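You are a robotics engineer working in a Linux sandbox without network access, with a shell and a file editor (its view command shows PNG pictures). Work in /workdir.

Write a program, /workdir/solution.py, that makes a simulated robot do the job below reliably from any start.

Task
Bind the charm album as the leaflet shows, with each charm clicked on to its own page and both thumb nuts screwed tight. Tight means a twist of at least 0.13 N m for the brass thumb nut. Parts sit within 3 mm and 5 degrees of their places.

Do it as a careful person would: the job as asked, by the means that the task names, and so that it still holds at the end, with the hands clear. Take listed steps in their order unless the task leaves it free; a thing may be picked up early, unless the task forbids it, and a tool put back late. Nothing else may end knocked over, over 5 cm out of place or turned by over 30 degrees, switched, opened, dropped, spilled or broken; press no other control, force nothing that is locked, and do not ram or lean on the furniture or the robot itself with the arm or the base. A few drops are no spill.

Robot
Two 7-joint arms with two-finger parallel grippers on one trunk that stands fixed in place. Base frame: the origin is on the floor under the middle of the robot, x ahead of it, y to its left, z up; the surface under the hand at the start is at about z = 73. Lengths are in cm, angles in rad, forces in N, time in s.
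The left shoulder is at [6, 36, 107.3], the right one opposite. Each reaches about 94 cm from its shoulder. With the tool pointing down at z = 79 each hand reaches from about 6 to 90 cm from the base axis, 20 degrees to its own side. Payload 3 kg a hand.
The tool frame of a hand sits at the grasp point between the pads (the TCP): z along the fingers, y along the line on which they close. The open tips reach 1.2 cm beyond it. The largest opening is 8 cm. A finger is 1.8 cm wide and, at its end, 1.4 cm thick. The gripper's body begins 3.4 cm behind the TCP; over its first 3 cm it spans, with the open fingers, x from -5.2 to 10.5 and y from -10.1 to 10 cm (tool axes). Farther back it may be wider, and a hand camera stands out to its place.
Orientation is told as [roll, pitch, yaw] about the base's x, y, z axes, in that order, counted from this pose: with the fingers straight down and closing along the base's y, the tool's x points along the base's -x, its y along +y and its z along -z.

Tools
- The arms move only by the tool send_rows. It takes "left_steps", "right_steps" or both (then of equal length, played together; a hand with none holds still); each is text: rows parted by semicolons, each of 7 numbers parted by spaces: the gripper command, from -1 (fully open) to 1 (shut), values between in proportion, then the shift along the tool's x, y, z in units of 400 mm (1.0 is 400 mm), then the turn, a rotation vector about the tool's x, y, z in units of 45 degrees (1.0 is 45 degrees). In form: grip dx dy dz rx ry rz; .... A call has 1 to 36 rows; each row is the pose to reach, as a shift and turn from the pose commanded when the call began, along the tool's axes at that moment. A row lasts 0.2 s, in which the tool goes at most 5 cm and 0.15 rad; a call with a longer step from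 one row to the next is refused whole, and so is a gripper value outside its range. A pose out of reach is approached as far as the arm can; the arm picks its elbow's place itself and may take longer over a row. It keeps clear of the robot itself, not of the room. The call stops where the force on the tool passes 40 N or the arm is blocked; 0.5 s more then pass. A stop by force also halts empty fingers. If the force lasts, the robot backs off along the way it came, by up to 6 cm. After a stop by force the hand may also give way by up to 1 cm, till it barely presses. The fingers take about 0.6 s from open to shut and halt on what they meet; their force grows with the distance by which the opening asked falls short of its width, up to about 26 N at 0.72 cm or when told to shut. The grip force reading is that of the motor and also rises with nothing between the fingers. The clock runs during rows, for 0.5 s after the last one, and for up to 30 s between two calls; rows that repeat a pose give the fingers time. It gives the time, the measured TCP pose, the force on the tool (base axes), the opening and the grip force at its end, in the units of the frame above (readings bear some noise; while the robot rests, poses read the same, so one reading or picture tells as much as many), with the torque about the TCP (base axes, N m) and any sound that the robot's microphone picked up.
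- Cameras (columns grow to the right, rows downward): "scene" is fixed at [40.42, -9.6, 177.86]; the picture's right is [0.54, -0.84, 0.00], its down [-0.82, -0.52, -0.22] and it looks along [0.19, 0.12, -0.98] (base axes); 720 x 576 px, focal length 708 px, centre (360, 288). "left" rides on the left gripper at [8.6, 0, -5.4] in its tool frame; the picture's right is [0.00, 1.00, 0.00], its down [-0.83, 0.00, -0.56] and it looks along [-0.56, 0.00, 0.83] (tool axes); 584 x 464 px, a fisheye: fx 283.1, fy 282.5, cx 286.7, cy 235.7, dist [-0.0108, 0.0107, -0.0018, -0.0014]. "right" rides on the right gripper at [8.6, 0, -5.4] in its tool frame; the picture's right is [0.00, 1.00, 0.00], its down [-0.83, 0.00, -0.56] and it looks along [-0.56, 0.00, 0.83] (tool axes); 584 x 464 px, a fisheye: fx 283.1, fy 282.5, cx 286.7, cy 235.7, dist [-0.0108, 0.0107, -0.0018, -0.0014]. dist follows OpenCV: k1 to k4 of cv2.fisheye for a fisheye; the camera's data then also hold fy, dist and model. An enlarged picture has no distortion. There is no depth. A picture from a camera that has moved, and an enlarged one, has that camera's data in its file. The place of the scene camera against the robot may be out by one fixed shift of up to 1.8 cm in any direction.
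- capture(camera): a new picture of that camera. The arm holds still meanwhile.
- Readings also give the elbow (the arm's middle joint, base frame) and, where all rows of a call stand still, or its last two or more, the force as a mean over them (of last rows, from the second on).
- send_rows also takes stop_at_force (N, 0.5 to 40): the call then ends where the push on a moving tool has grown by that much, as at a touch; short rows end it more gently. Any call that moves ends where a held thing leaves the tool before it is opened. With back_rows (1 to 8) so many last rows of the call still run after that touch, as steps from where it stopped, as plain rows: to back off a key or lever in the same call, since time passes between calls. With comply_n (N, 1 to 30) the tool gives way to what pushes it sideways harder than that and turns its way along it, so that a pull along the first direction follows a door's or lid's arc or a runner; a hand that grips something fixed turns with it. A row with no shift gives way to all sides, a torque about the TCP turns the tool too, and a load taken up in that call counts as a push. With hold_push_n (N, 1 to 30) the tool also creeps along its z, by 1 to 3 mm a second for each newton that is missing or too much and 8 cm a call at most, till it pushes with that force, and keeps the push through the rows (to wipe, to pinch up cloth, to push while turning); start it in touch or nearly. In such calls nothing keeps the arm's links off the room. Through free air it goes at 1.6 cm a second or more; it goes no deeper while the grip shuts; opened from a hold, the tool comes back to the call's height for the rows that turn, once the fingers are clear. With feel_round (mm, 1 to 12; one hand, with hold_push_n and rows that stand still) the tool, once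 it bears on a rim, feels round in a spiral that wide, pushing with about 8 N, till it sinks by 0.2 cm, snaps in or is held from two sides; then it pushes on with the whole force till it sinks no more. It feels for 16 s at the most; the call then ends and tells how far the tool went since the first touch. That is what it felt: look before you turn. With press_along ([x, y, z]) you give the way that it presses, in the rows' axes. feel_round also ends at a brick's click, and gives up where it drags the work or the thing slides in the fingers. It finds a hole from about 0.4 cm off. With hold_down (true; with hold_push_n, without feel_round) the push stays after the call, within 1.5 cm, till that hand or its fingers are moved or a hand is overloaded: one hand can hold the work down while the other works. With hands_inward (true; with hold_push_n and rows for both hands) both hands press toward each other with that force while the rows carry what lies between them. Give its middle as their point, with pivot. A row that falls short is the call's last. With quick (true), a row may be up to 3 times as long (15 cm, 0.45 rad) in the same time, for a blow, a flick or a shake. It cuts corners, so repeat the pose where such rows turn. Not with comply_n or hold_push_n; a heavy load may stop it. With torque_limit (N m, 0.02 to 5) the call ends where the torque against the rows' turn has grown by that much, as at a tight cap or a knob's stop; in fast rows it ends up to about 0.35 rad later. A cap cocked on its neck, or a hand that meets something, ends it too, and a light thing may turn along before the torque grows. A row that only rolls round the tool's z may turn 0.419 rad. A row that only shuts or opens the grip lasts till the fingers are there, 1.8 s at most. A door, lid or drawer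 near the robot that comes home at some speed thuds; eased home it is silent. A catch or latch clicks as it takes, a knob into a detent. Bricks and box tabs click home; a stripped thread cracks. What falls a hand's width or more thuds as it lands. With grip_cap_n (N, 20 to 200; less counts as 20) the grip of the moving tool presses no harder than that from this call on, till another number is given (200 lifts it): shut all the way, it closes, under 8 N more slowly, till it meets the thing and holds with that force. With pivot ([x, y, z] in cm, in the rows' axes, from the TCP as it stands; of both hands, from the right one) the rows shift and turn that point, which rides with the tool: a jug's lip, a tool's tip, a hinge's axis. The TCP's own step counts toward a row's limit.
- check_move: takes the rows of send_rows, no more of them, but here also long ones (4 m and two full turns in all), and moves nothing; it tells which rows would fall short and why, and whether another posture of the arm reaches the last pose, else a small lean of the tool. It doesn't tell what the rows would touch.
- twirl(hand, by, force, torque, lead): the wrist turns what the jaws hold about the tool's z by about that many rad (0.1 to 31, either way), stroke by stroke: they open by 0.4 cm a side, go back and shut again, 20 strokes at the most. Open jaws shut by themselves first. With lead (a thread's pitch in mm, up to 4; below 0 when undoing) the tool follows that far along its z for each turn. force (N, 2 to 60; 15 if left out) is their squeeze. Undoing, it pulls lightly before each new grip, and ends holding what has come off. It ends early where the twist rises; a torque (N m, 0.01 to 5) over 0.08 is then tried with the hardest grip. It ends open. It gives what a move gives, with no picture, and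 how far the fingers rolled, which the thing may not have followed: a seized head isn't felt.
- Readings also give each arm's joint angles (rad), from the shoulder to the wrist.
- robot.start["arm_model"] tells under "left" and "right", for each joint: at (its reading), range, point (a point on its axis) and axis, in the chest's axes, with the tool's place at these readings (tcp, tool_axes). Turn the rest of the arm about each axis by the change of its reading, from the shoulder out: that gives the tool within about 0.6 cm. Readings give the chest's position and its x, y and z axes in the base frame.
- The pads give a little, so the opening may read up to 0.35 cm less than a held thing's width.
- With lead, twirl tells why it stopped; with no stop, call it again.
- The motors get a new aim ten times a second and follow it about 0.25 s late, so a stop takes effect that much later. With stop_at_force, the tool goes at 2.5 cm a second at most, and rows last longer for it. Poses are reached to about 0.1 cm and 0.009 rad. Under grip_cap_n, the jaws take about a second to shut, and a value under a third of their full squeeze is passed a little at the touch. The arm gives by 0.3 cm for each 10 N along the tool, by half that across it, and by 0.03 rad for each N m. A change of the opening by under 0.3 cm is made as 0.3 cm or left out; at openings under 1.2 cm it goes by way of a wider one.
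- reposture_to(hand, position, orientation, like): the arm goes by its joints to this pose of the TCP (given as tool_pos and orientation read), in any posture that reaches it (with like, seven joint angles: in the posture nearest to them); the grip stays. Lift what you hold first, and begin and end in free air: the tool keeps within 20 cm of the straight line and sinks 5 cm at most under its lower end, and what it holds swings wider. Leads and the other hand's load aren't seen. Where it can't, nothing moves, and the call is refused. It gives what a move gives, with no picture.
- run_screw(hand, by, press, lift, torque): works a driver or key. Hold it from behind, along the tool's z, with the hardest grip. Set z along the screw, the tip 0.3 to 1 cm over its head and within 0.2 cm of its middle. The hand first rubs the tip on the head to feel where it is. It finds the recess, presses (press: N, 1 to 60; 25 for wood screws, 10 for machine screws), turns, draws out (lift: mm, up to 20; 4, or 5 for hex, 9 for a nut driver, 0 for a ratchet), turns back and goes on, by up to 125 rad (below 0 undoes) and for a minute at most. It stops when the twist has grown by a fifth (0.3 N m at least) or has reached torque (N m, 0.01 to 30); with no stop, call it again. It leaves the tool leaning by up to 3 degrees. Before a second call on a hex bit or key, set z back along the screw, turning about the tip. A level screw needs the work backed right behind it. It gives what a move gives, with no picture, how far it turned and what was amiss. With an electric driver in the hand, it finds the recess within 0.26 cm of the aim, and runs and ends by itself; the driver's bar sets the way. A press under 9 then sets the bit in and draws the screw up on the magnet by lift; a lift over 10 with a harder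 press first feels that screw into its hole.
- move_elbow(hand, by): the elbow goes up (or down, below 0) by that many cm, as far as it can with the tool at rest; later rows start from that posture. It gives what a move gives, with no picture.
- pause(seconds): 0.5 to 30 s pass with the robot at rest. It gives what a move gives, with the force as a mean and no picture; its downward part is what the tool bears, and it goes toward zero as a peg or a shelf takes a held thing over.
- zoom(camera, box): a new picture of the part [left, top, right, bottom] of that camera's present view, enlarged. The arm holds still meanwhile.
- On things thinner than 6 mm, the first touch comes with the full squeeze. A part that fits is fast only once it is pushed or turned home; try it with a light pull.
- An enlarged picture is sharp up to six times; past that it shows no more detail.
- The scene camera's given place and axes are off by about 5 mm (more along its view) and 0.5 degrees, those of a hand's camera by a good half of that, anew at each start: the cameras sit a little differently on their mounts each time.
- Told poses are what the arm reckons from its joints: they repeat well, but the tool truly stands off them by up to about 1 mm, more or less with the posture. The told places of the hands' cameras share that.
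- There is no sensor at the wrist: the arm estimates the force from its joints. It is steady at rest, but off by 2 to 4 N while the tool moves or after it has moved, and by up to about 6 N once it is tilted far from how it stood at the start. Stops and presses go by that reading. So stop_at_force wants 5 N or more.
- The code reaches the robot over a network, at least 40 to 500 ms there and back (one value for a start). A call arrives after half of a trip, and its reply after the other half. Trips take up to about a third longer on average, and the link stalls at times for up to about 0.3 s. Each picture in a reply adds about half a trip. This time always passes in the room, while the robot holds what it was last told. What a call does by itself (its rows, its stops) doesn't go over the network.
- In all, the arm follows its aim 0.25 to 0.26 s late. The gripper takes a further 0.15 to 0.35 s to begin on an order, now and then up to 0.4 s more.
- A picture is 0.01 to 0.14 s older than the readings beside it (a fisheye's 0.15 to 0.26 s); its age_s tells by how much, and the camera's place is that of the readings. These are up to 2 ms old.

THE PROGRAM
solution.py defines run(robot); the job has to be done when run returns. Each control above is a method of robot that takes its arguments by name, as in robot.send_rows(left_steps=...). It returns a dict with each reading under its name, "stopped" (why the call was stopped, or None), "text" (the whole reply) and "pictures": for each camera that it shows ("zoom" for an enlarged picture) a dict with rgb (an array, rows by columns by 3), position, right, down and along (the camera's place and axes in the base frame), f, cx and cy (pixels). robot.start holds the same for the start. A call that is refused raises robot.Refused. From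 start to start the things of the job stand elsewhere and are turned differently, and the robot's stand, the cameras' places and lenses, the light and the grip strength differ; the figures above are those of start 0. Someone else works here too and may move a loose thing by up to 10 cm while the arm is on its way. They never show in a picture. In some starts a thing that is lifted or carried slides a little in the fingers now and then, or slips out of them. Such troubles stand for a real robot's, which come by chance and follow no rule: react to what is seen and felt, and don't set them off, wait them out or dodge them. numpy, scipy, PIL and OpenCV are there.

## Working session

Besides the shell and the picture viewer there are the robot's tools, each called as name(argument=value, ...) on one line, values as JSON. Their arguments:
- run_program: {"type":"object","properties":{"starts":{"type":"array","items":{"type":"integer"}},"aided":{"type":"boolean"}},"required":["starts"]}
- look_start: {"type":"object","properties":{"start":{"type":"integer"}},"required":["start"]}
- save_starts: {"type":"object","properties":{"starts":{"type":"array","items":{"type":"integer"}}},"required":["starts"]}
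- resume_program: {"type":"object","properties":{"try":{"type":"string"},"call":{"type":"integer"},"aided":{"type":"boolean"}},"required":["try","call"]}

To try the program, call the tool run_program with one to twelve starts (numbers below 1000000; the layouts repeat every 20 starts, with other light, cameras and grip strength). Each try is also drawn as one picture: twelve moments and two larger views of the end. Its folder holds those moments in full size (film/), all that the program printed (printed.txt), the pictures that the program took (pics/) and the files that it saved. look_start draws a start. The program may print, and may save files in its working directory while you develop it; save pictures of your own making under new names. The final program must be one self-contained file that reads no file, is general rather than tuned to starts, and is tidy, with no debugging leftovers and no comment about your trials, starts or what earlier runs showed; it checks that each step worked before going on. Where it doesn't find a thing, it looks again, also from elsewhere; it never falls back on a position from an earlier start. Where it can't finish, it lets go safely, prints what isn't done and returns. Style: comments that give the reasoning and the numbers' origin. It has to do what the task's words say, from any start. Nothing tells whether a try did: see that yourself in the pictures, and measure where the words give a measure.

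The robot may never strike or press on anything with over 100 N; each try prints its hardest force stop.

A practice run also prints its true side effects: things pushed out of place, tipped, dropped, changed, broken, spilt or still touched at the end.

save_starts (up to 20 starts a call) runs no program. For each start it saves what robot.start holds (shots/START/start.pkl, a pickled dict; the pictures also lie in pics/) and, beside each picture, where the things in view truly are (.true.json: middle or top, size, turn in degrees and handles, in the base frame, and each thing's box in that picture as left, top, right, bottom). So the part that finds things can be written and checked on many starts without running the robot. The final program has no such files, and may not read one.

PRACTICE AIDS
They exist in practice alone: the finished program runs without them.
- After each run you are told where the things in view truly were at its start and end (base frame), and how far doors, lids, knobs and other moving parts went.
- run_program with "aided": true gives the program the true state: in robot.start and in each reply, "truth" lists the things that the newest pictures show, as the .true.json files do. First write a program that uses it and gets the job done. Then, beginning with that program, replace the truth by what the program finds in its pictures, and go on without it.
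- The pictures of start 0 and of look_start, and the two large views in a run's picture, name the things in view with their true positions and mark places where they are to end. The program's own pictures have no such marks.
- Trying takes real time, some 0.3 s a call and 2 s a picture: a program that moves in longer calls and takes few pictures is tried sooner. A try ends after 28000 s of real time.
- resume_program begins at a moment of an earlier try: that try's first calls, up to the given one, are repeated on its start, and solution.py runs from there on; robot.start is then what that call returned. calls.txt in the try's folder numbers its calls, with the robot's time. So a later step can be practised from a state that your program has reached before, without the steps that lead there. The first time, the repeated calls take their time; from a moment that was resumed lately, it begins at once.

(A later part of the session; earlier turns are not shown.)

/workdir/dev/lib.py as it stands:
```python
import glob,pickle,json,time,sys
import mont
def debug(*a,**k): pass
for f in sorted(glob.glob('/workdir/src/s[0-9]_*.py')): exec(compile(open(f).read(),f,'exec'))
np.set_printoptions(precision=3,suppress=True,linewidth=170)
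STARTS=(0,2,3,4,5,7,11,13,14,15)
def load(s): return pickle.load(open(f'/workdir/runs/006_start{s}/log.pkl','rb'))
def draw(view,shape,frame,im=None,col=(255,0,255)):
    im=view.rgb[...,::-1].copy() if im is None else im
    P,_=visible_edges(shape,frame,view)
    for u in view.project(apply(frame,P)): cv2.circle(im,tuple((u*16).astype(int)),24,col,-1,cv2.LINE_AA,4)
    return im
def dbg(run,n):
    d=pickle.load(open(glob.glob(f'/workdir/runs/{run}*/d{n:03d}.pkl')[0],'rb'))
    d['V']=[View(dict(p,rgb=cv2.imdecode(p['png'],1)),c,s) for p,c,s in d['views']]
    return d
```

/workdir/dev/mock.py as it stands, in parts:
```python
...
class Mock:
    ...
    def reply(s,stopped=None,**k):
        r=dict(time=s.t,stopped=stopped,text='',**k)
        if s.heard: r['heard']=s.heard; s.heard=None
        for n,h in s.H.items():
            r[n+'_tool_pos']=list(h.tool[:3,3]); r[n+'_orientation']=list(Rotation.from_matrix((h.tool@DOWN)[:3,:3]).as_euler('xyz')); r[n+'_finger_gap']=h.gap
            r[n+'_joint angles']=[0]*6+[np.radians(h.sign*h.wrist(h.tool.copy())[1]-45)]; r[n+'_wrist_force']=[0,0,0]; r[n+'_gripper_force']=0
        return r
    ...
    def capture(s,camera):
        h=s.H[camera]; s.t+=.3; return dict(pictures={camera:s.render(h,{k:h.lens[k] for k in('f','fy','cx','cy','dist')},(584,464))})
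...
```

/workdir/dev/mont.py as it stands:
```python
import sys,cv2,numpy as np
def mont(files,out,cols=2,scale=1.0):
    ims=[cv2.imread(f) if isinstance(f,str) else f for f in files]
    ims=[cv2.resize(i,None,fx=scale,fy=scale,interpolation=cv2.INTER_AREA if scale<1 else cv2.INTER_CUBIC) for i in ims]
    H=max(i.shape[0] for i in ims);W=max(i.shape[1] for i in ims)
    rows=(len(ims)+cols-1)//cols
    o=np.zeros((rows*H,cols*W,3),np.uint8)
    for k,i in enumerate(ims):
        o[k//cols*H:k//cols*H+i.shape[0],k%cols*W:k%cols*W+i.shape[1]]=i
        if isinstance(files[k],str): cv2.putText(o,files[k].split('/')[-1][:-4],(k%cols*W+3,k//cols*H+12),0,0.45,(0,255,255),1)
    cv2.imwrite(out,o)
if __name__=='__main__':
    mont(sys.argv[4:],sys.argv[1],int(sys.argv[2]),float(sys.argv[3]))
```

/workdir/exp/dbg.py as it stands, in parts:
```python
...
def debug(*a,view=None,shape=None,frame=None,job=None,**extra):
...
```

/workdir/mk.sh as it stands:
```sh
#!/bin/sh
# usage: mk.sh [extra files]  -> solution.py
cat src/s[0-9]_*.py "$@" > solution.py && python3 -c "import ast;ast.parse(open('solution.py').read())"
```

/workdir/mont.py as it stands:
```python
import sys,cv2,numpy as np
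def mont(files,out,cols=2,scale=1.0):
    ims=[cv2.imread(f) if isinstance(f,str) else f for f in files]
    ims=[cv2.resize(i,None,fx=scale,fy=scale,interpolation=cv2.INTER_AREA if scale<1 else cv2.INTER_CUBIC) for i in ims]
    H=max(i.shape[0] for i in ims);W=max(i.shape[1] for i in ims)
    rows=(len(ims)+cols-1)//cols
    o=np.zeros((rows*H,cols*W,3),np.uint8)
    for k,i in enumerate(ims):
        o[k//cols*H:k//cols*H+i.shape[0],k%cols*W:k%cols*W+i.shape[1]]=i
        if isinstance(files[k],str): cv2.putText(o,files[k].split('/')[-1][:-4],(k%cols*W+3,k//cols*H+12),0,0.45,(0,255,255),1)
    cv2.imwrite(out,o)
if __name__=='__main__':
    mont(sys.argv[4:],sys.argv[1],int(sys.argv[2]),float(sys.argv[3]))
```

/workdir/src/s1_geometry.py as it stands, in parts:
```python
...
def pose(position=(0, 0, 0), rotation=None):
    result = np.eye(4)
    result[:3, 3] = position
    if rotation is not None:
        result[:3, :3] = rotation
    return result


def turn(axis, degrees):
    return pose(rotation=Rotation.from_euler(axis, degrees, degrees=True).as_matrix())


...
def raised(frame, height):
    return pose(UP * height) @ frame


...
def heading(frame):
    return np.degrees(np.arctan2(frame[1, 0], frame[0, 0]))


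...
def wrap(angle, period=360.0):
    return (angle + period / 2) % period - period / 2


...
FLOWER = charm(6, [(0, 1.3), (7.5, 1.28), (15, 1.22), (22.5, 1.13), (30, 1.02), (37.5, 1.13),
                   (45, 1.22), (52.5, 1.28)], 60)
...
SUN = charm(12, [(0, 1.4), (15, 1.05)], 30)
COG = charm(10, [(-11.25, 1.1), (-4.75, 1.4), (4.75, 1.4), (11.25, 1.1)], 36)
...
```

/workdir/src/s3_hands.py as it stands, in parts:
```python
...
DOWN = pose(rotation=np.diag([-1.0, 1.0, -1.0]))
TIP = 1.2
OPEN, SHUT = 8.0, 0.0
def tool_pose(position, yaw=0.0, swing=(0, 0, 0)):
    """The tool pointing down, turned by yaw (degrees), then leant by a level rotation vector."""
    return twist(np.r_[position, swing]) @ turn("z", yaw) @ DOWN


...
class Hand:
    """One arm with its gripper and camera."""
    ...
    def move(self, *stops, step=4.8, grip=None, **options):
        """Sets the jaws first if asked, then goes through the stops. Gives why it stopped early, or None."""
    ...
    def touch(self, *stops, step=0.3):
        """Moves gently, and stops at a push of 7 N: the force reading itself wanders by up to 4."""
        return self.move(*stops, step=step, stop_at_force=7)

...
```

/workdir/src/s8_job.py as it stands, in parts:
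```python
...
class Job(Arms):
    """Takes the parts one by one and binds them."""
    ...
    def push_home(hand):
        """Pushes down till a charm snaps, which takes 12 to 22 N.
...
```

```bash
cd /workdir && grep -n 'debug("held"' src/*.py; cat > dev/spin.py <<'E'
from lib import *
import re,os
rows=[]
for f in sorted(glob.glob('/workdir/runs/0[23][0-9]_*/printed.txt')):
    run=f.split('/')[-2]
    if int(run[:3])<26: continue
    seq=[];name=None
    for l in open(f):
        m=re.match(r'\s*(\d+) d(\d+) (held|seated) (purple flower|teal sun|red cog) ([\d.]+) (.*)',l)
        if not m: continue
        shape={'purple flower':FLOWER,'teal sun':SUN,'red cog':COG}[m[4]]
        d=pickle.load(open(f'/workdir/runs/{run}/d{int(m[2]):03d}.pkl','rb'))
        if m[3]=='held':
            cam=d['views'][0][1]; right=cam[:3,0]   # closing axis
            v=d['frame'][:3,:3].T@right
            a=wrap(np.degrees(np.arctan2(v[1],v[0])),shape.period)
            seq.append('%5.1f(%s)'%(a,m[6].split()[-2]+'/'+m[6].split()[-1]))
        else:
            rows.append((m[4],run,' '.join(seq),'->',m[6].split()[-1].strip(']'))); seq=[]
for r in sorted(rows): print(*r)
E
cd dev && python3 spin.py
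```

```text
src/s7_arms.py:233:        debug("held", hand.part.name, share, load[:3, 3], change(hand.load, load), hand.gap, hand.reply[hand.side + "_gripper_force"], tool=hand.tool, load=hand.load, view=view, shape=shape, frame=hand.tool @ load)
purple flower 026_start111   0.6(-0.91]/2.3)   0.4(0.22]/2.3)   1.8(-1.46]/2.3) -> -3.36
purple flower 026_start115   0.7(-0.35]/2.38)   0.7(0.06]/2.38)   0.6(0.06]/2.38) -> 
purple flower 027_start105 -29.7(-0.42]/2.33) -29.8(0.13]/2.33) -29.5(-0.26]/2.33) -> 
purple flower 027_start106  14.6(0.28]/2.31)  14.4(0.13]/2.31)  14.4(0.07]/2.31) -> -0.23
purple flower 028_start114  -3.3(2.29/25.4)  -3.9(2.29/24.9)  -3.8(2.29/25.2) -> 0.32
purple flower 028_start116  15.7(2.3/25.7)  15.8(2.3/26.7)  15.8(2.3/25.8) -> -0.07
purple flower 028_start117  15.1(2.38/24.3)  15.1(2.38/24.2)  15.1(2.38/24.2) -> -0.87
purple flower 028_start119  14.4(2.32/25.8)  14.2(2.34/25.8)  13.7(2.32/26.2) -> 1.34
purple flower 029_start101 -29.7(2.35/25.6) -29.8(2.35/26.0) -29.6(2.35/26.4) -> -1.75
purple flower 029_start103   8.4(2.41/37.8)  16.3(2.29/37.9)  16.3(2.29/38.3)  16.3(2.29/37.5) -> 
purple flower 029_start108  15.4(2.35/40.0)  15.9(2.35/39.8)  15.8(2.35/40.2) -> -0.33
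purple flower 029_start109  15.5(2.35/40.1)  15.4(2.35/40.0)  15.5(2.35/40.3) -> -0.47
purple flower 029_start112   1.8(2.29/30.2)   1.8(2.29/30.4)   2.5(2.29/29.8) -> -1.84
purple flower 030_start111   1.1(2.32/30.1)   0.5(2.32/30.3)   0.9(2.32/29.7) -> -2.17
purple flower 030_start307 -13.7(2.35/26.4) -13.6(2.35/26.2) -13.5(2.35/26.2) -> -0.87
purple flower 034_start110  14.3(2.35/27.0)  14.5(2.35/26.5)  14.1(2.33/27.1) -> 2.97
purple flower 034_start118 -15.7(2.27/32.8) -16.1(2.27/33.0) -16.1(2.27/32.4) -> -0.42
red cog 026_start111  -8.7(-0.57]/2.51)  -8.7(-0.01]/2.51)  -8.7(-0.03]/2.51) -> -0.25
red cog 026_start115  12.1(0.24]/2.47)  12.1(0.09]/2.47)  12.2(]/2.47) -> 0.35
red cog 027_start105 -14.5(]/2.51) -14.4(-0.11]/2.51) -14.2(-0.19]/2.51) -> 0.23
red cog 027_start106  -3.3(0.14]/2.51)  -2.2(-1.09]/2.45)  -1.7(-0.48]/2.45) -> 
red cog 028_start114   8.9(2.45/25.1)   8.7(2.45/25.0)   8.5(2.45/25.0) -> 0.79
red cog 028_start116   8.1(2.44/25.6)   4.4(2.44/25.8)   4.4(2.44/26.3) -> -0.69
red cog 028_start117  -8.3(2.57/24.0)  -8.3(2.57/24.3)  -8.4(2.57/24.4) -> -1.74
red cog 028_start119  -2.1(2.52/26.8)  -2.3(2.52/26.1)  -1.7(2.51/25.8) -> 
red cog 029_start101  -2.3(2.5/26.4)  -2.2(2.5/25.9)  -2.0(2.49/25.7) -> -0.68
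red cog 029_start103  14.7(2.48/38.3)  14.6(2.48/38.3)  14.8(2.48/38.6) -> 
red cog 029_start108   2.9(2.43/40.5)   2.9(2.43/40.0)   2.9(2.43/40.0) -> -1.16
red cog 029_start109  -> -7.76
red cog 029_start109  -2.6(2.51/39.5)  -2.8(2.51/39.9)  -1.3(2.49/39.9) -> -3.87
red cog 029_start112  -0.2(2.47/29.9)   0.1(2.47/30.5)   0.5(2.47/30.3) -> -3.18
red cog 030_start111  -8.7(2.54/29.8)  -8.6(2.54/30.2)  -8.7(2.54/29.8) -> -0.69
red cog 030_start307  -2.2(2.51/26.1)  15.3(2.51/25.9)  14.0(2.48/25.7) -> 4.07
red cog 034_start110  -2.9(2.5/27.1)  -3.0(2.5/27.3)  -2.9(2.5/27.1) -> -0.64
red cog 034_start118  -8.4(2.53/33.1)  -8.6(2.53/32.9)  -8.5(2.53/32.9) -> -1.78
teal sun 026_start111  14.5(0.27]/2.54)  12.4(2.31]/2.43)  12.4(0.04]/2.43)  12.4(-0.03]/2.43) -> 
teal sun 026_start115 -13.3(-1.96]/2.5)   0.5(]/2.52)   0.5(0.02]/2.52)   0.4(0.11]/2.52) -> 0.27
teal sun 027_start105 -14.8(0.27]/2.48) -14.9(]/2.48) -14.9(0.05]/2.48) -> 0.74
teal sun 027_start106  13.3(1.68]/2.46)  13.1(0.12]/2.46)  13.1(0.04]/2.46) -> 1.67
teal sun 028_start114  -0.1(2.54/24.7)  -0.2(2.54/25.2)  -0.2(2.54/25.1) -> 0.09
teal sun 028_start116 -14.2(2.46/26.3) -14.1(2.46/26.0) -14.0(2.46/26.2) -> -2.36
teal sun 028_start117  -0.0(2.57/23.9)  -0.0(2.57/23.8)  -0.0(2.57/24.1) -> -0.49
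teal sun 028_start119 -14.7(2.53/25.8) -14.7(2.53/25.9) -14.7(2.53/25.7) -> -0.05
teal sun 029_start101  -0.1(2.44/26.2)  -0.1(2.44/25.7)  -0.1(2.44/26.5) -> 0.06
teal sun 029_start103 -14.2(2.41/37.8) -14.0(2.41/38.0) -14.0(2.41/38.1) -> -0.37
teal sun 029_start108 -14.8(2.46/40.3) -14.7(2.46/39.8) -14.6(2.46/39.9) -> -0.75
teal sun 029_start109  14.8(2.51/39.8) -10.7(2.49/40.0) -10.7(2.49/39.7) -> -1.01
teal sun 029_start112   0.1(2.42/30.4)   0.1(2.42/30.4)   0.2(2.42/29.9) -> 0.03
teal sun 030_start111  13.8(2.54/29.8) -14.9(2.48/30.2) -14.8(2.48/29.9) -14.8(2.48/29.9) -> 0.22
teal sun 030_start307  13.8(2.46/26.3)  12.1(2.43/25.9)  12.1(2.43/25.5) -> 0.07
teal sun 034_start110 -14.0(2.5/26.7) -14.0(2.5/27.0) -14.0(2.5/27.2) -> -3.27
teal sun 034_start118  -0.0(2.45/32.9)   0.0(2.42/32.6)   0.0(2.42/33.3) -> 0.25
```

save_starts(starts=[7066])

```text
shots/7066: start.pkl, pics/000_scene.true.json, pics/000_right.true.json, pics/000_left.true.json
```

```bash
cd /workdir && cat > exp/spin1.py <<'E'

def run(robot):
    st=pickle.load(open('/workdir/shots/7066/start.pkl','rb'))
    robot.start={**st,**{k:v for k,v in robot.start.items() if k!='pictures'}}
    hand=Hand(robot,'right'); hand.opening=SHUT
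    first=[True]
    def truth(tag):
        r=robot.capture(camera='right'); T=r.get('truth')
        if first[0]: print(str(T)[:600]); first[0]=False
        T=T if isinstance(T,list) else T.get('things',T)
        out=[]
        for t in T:
            if 'cog' in str(t.get('name')) or 'black' in str(t.get('name')): out.append({k:v for k,v in t.items() if k not in('box','size','handles')})
        debug(tag,hand.tool[:3,3],heading(hand.tool),hand.gap,hand.sounds,hand.reply['right_wrist_force'],hand.reply['right_moment']); print('     ',out)
    truth('start'); t0=hand.tool.copy()
    for push in (19,27):
        if 'snap' not in hand.sounds:
            stopped=hand.move(raised(hand.tool,-push/14),step=0.15,stop_at_force=push); print(stopped); truth('push')
    hand.move(raised(hand.tool,2.5),step=1.5,grip=3.4); truth('let go')
    pin=np.array([66.1,-0.3])
    if 'snap' not in hand.sounds:
        tool=tool_pose((*t0[:2,3],81.0+TIP),180 if abs(wrap(heading(t0@DOWN)-180))<90 else 0)
        hand.move(raised(tool,1.2),raised(tool,1.2),grip=SHUT); hand.touch(tool,step=0.45); truth('touch')
        Job.push_home(hand); truth('tapped'); hand.move(raised(hand.tool,2.5)); truth('up')
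    for angle in (10,-20):
        hand.move(raised(t0,2.5),raised(t0,2.5),grip=3.8); hand.touch(raised(t0,0.1)); hand.move(hand.tool,grip=SHUT); truth('gripped')
        a=hand.tool.copy(); c=pose(a[:3,3])
        st=hand.move(*[c@turn('z',angle*k/5)@inv(c)@a for k in range(1,6)],torque_limit=0.1); print(st); truth('turned %d'%angle)
        hand.move(raised(hand.tool,2.5),step=1.5,grip=3.8); truth('released')
E
./mk.sh exp/dbg.py exp/spin1.py; ls shots/7066 shots/7066/pics; head -c 700 shots/7066/pics/*right*.true.json
```

```text
shots/7066:
pics
start.pkl

shots/7066/pics:
000_left.json
000_left.png
000_left.true.json
000_right.json
000_right.png
000_right.true.json
000_scene.json
000_scene.png
000_scene.true.json
{"time_s": 0.0, "things": [{"name": "spine strip", "centre": [62.8, 36.4, 74.5], "size": [1.8, 5.8, 0.8], "yaw": 38.0, "tilt": 0, "foot_top_z": [74.1, 74.9], "box": [549, 160, 574, 192]}, {"name": "blue tag page", "centre": [74.0, -18.0, 75.5], "size": [12.4, 5.8, 1.0], "yaw": -90.0, "tilt": 0, "foot_top_z": [75.0, 75.9], "box": [216, 208, 308, 245]}, {"name": "spine strip", "centre": [69.9, 12.0, 74.5], "size": [1.8, 5.8, 0.8], "yaw": 123.0, "tilt": 0, "foot_top_z": [74.1, 74.9], "box": [449, 183, 469, 221]}, {"name": "yellow tag page", "centre": [64.5, 22.0, 75.5], "size": [12.4, 5.8, 1.0], "yaw": -90.0, "tilt": 0, "foot_top_z": [75.0, 75.9], "box": [484, 155, 546, 200]}, {"name": "spine s
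```

resume_program(try="035_start7066", call=305, aided=true)

```text
start 7066: the program ran to its end; ended at 565 s after 30 calls; force stops 0; side effects: none; picture: runs/037_start7066/film.png
truly, at the start (base frame, cm): spine strip middle [62.8, 36.4, 74.5], turned 38.0 degrees; blue tag page middle [74.0, -18.0, 75.5], turned -90.0 degrees; spine strip middle [69.9, 12.0, 74.5], turned 123.0 degrees; yellow tag page middle [64.5, 22.0, 75.5], turned -90.0 degrees; spine strip middle [57.5, 27.9, 74.5], turned -140.0 degrees; green tag page middle [55.0, -18.0, 75.5], turned -90.0 degrees; spine strip middle [46.6, -8.5, 73.4], turned 1.0 degrees; pink tag page middle [74.0, 22.0, 75.5], turned -90.0 degrees; spine strip middle [76.5, -2.5, 74.5], turned -178.0 degrees; black album cover middle [64.5, -18.0, 75.5], turned -90.0 degrees; gold ring charm middle [72.5, 0.6, 74.5], turned 96.0 degrees; purple flower charm middle [51.7, -36.9, 74.5], turned -12.0 degrees; white hexagon charm middle [48.9, 21.9, 74.5], turned -141.0 degrees; teal sun charm middle [67.9, 40.9, 74.5], turned 96.0 degrees; red cog charm middle [67.6, -25.8, 74.5], turned 54.0 degrees; brass thumb nut middle [59.0, -3.4, 74.6], turned -5.0 degrees
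truly, at the end (base frame, cm): spine strip middle [66.0, 7.3, 76.2], turned -89.0 degrees; blue tag page middle [66.1, 2.0, 75.9], turned -89.0 degrees; spine strip middle [66.0, 7.3, 78.3], turned 89.0 degrees; yellow tag page middle [66.0, 2.0, 77.0], turned -89.0 degrees; spine strip middle [66.0, 7.3, 77.2], turned -90.0 degrees; green tag page middle [66.0, 2.0, 78.1], turned -90.0 degrees; spine strip middle [66.0, 7.3, 75.1], turned 91.0 degrees; pink tag page middle [65.9, 2.0, 79.2], turned -91.0 degrees; spine strip middle [66.0, 7.3, 79.4], turned 89.0 degrees; black album cover middle [66.0, 2.0, 80.3], turned -89.0 degrees; gold ring charm middle [66.1, -0.4, 76.2], turned 64.0 degrees; purple flower charm middle [66.1, -0.4, 77.2], turned 30.0 degrees; white hexagon charm middle [66.0, -0.4, 78.3], turned -150.0 degrees; teal sun charm middle [65.8, -0.4, 79.4], turned 90.0 degrees; red cog charm middle [66.0, -0.4, 80.6], turned 41.0 degrees; brass thumb nut middle [56.5, 2.0, 74.6], turned -7.0 degrees
ame': 'red cog charm', 'centre': [65.9, -0.3, 80.5], 'yaw': 40.0, 'tilt': 0, 'foot_top_z': [80.1, 80.9]}]
 542      up [65.95 -0.45 84.57] 179.89 0.0 ['snap'] [ 0.8 -0.2 -0.7] [-0.09  0.22 -0.21]
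      [{'name': 'black album cover', 'centre': [65.9, 2.1, 80.3], 'yaw': -91.0, 'tilt': 0, 'foot_top_z': [79.7, 80.9]}, {'name': 'red cog charm', 'centre': [65.9, -0.3, 80.6], 'yaw': 40.0, 'tilt': 0, 'foot_top_z': [80.2, 81.0]}]
 550      gripped [65.96 -0.42 81.72] -133.3 2.48 ['snap'] [ 1.1 -1.2 -1.3] [ 0.04  0.04 -0.19]
      [{'name': 'black album cover', 'centre': [66.0, 2.0, 80.3], 'yaw': -90.0, 'tilt': 0, 'foot_top_z': [79.7, 80.9]}, {'name': 'red cog charm', 'centre': [66.0, -0.4, 80.6], 'yaw': 41.0, 'tilt': 1, 'foot_top_z': [80.2, 81.0]}]
None
 552      turned 10 [65.96 -0.41 81.73] -123.28 2.48 ['snap'] [ 0.6  0.2 -0.5] [ 0.12  0.21 -0.17]
      [{'name': 'black album cover', 'centre': [66.0, 2.0, 80.3], 'yaw': -89.0, 'tilt': 1, 'foot_top_z': [79.7, 80.9]}, {'name': 'red cog charm', 'centre': [66.0, -0.4, 80.6], 'yaw': 51.0, 'tilt': 1, 'foot_top_z': [80.2, 81.0]}]
 554      released [65.96 -0.42 84.2 ] -123.28 3.78 ['snap'] [ 0.4 -0.6 -1. ] [-0.14  0.11 -0.15]
      [{'name': 'black album cover', 'centre': [66.0, 2.0, 80.3], 'yaw': -89.0, 'tilt': 0, 'foot_top_z': [79.7, 80.9]}, {'name': 'red cog charm', 'centre': [66.0, -0.4, 80.6], 'yaw': 51.0, 'tilt': 0, 'foot_top_z': [80.2, 81.0]}]
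 561      gripped [65.99 -0.42 81.71] -133.07 2.45 ['snap'] [0.6 0.2 0. ] [-0.12  0.17  0.01]
      [{'name': 'black album cover', 'centre': [66.0, 2.0, 80.3], 'yaw': -90.0, 'tilt': 0, 'foot_top_z': [79.7, 80.9]}, {'name': 'red cog charm', 'centre': [66.0, -0.4, 80.6], 'yaw': 50.0, 'tilt': 0, 'foot_top_z': [80.2, 81.0]}]
stopped in row 4 (right hand): the torque grew by the amount asked; the commanded pose is now the measured one
 562      turned -20 [65.98 -0.44 81.71] -141.21 2.45 ['snap'] [ 1.4 -0.5  1. ] [-0.08  0.14 -0.1 ]
      [{'name': 'black album cover', 'centre': [66.0, 2.0, 80.3], 'yaw': -89.0, 'tilt': 0, 'foot_top_z': [79.7, 80.9]}, {'name': 'red cog charm', 'centre': [66.0, -0.4, 80.6], 'yaw': 42.0, 'tilt': 0, 'foot_top_z': [80.2, 81.0]}]
 564      released [65.97 -0.47 84.24] -141.21 3.84 ['snap'] [ 1.2 -0.9 -0.7] [-0.02  0.19 -0.15]
      [{'name': 'black album cover', 'centre': [66.0, 2.0, 80.3], 'yaw': -89.0, 'tilt': 0, 'foot_top_z': [79.7, 80.9]}, {'name': 'red cog charm', 'centre': [66.0, -0.4, 80.6], 'yaw': 41.0, 'tilt': 0, 'foot_top_z': [80.2, 81.0]}]
```

```bash
cd /workdir; cut -c1-330 runs/037_start7066/printed.txt | sed -e "s/'name': //g; s/'centre': //g; s/'foot_top_z': //g" | head -24
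```

```text
[{'spine strip', [66.0, 7.4, 76.2], 'size': [1.8, 5.8, 0.8], 'yaw': -89.0, 'tilt': 0, [75.8, 76.6]}, {'blue tag page', [66.1, 2.1, 75.9], 'size': [12.4, 5.8, 1.0], 'yaw': -89.0, 'tilt': 0, [75.5, 76.4]}, {'spine strip', [66.0, 7.4, 78.3], 'size': [
 525      start [66.   -0.46 81.6 ] -133.3 2.51 [] [2.2 0.  1.5] [-0.14  0.34 -0.04]
      [{'black album cover', [66.0, 2.0, 80.3], 'yaw': -90.0, 'tilt': 1, [79.7, 80.9]}, {'red cog charm', [66.1, -0.4, 80.7], 'yaw': 54.0, 'tilt': 0, [80.3, 81.1]}]
stopped in row 11 (right hand): the force on the tool changed by as much as was asked; the commanded pose now lies on the row's line, as far along as the tool got
 528      push [66.13 -0.34 81.45] -133.07 2.48 [] [ 0.5 -0.9  2.8] [-0.07  0.15 -0.16]
      [{'black album cover', [66.1, 2.0, 80.3], 'yaw': -90.0, 'tilt': 1, [79.7, 80.9]}, {'red cog charm', [66.1, -0.4, 80.7], 'yaw': 46.0, 'tilt': 1, [80.3, 81.1]}]
stopped in row 12 (right hand): the force on the tool changed by as much as was asked; the commanded pose now lies on the row's line, as far along as the tool got
 531      push [66.27 -0.35 81.43] -133.02 2.48 [] [ 2.2 -1.   3. ] [-0.14  0.36 -0.27]
      [{'black album cover', [66.2, 2.0, 80.3], 'yaw': -88.0, 'tilt': 1, [79.7, 80.9]}, {'red cog charm', [66.3, -0.4, 80.7], 'yaw': 46.0, 'tilt': 0, [80.3, 81.1]}]
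 533      let go [66.21 -0.42 83.81] -132.9 3.47 [] [ 0.9 -0.6 -0.1] [-0.13  0.2  -0.26]
      [{'black album cover', [65.9, 2.1, 80.3], 'yaw': -91.0, 'tilt': 0, [79.7, 80.9]}, {'red cog charm', [65.8, -0.4, 80.7], 'yaw': 40.0, 'tilt': 0, [80.3, 81.1]}]
 538      touch [65.99 -0.4  82.3 ] 179.89 0.0 [] [ 1.5 -0.7  2.6] [-0.27  0.11 -0.12]
      [{'black album cover', [65.9, 2.1, 80.3], 'yaw': -91.0, 'tilt': 1, [79.7, 80.9]}, {'red cog charm', [65.8, -0.3, 80.7], 'yaw': 40.0, 'tilt': 0, [80.3, 81.1]}]
 541      push 19 stopped in row 10  ['snap'] [66.08 -0.43 82.17] [1.4 0.4 2.1]
 541      tapped [66.08 -0.43 82.17] 179.94 0.0 ['snap'] [1.4 0.4 2.1] [-0.07  0.24 -0.13]
      [{'black album cover', [65.9, 2.1, 80.3], 'yaw': -91.0, 'tilt': 1, [79.7, 80.9]}, {'red cog charm', [65.9, -0.3, 80.5], 'yaw': 40.0, 'tilt': 0, [80.1, 80.9]}]
 542      up [65.95 -0.45 84.57] 179.89 0.0 ['snap'] [ 0.8 -0.2 -0.7] [-0.09  0.22 -0.21]
      [{'black album cover', [65.9, 2.1, 80.3], 'yaw': -91.0, 'tilt': 0, [79.7, 80.9]}, {'red cog charm', [65.9, -0.3, 80.6], 'yaw': 40.0, 'tilt': 0, [80.2, 81.0]}]
 550      gripped [65.96 -0.42 81.72] -133.3 2.48 ['snap'] [ 1.1 -1.2 -1.3] [ 0.04  0.04 -0.19]
      [{'black album cover', [66.0, 2.0, 80.3], 'yaw': -90.0, 'tilt': 0, [79.7, 80.9]}, {'red cog charm', [66.0, -0.4, 80.6], 'yaw': 41.0, 'tilt': 1, [80.2, 81.0]}]
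None
 552      turned 10 [65.96 -0.41 81.73] -123.28 2.48 ['snap'] [ 0.6  0.2 -0.5] [ 0.12  0.21 -0.17]
      [{'black album cover', [66.0, 2.0, 80.3], 'yaw': -89.0, 'tilt': 1, [79.7, 80.9]}, {'red cog charm', [66.0, -0.4, 80.6], 'yaw': 51.0, 'tilt': 1, [80.2, 81.0]}]
 554      released [65.96 -0.42 84.2 ] -123.28 3.78 ['snap'] [ 0.4 -0.6 -1. ] [-0.14  0.11 -0.15]
```

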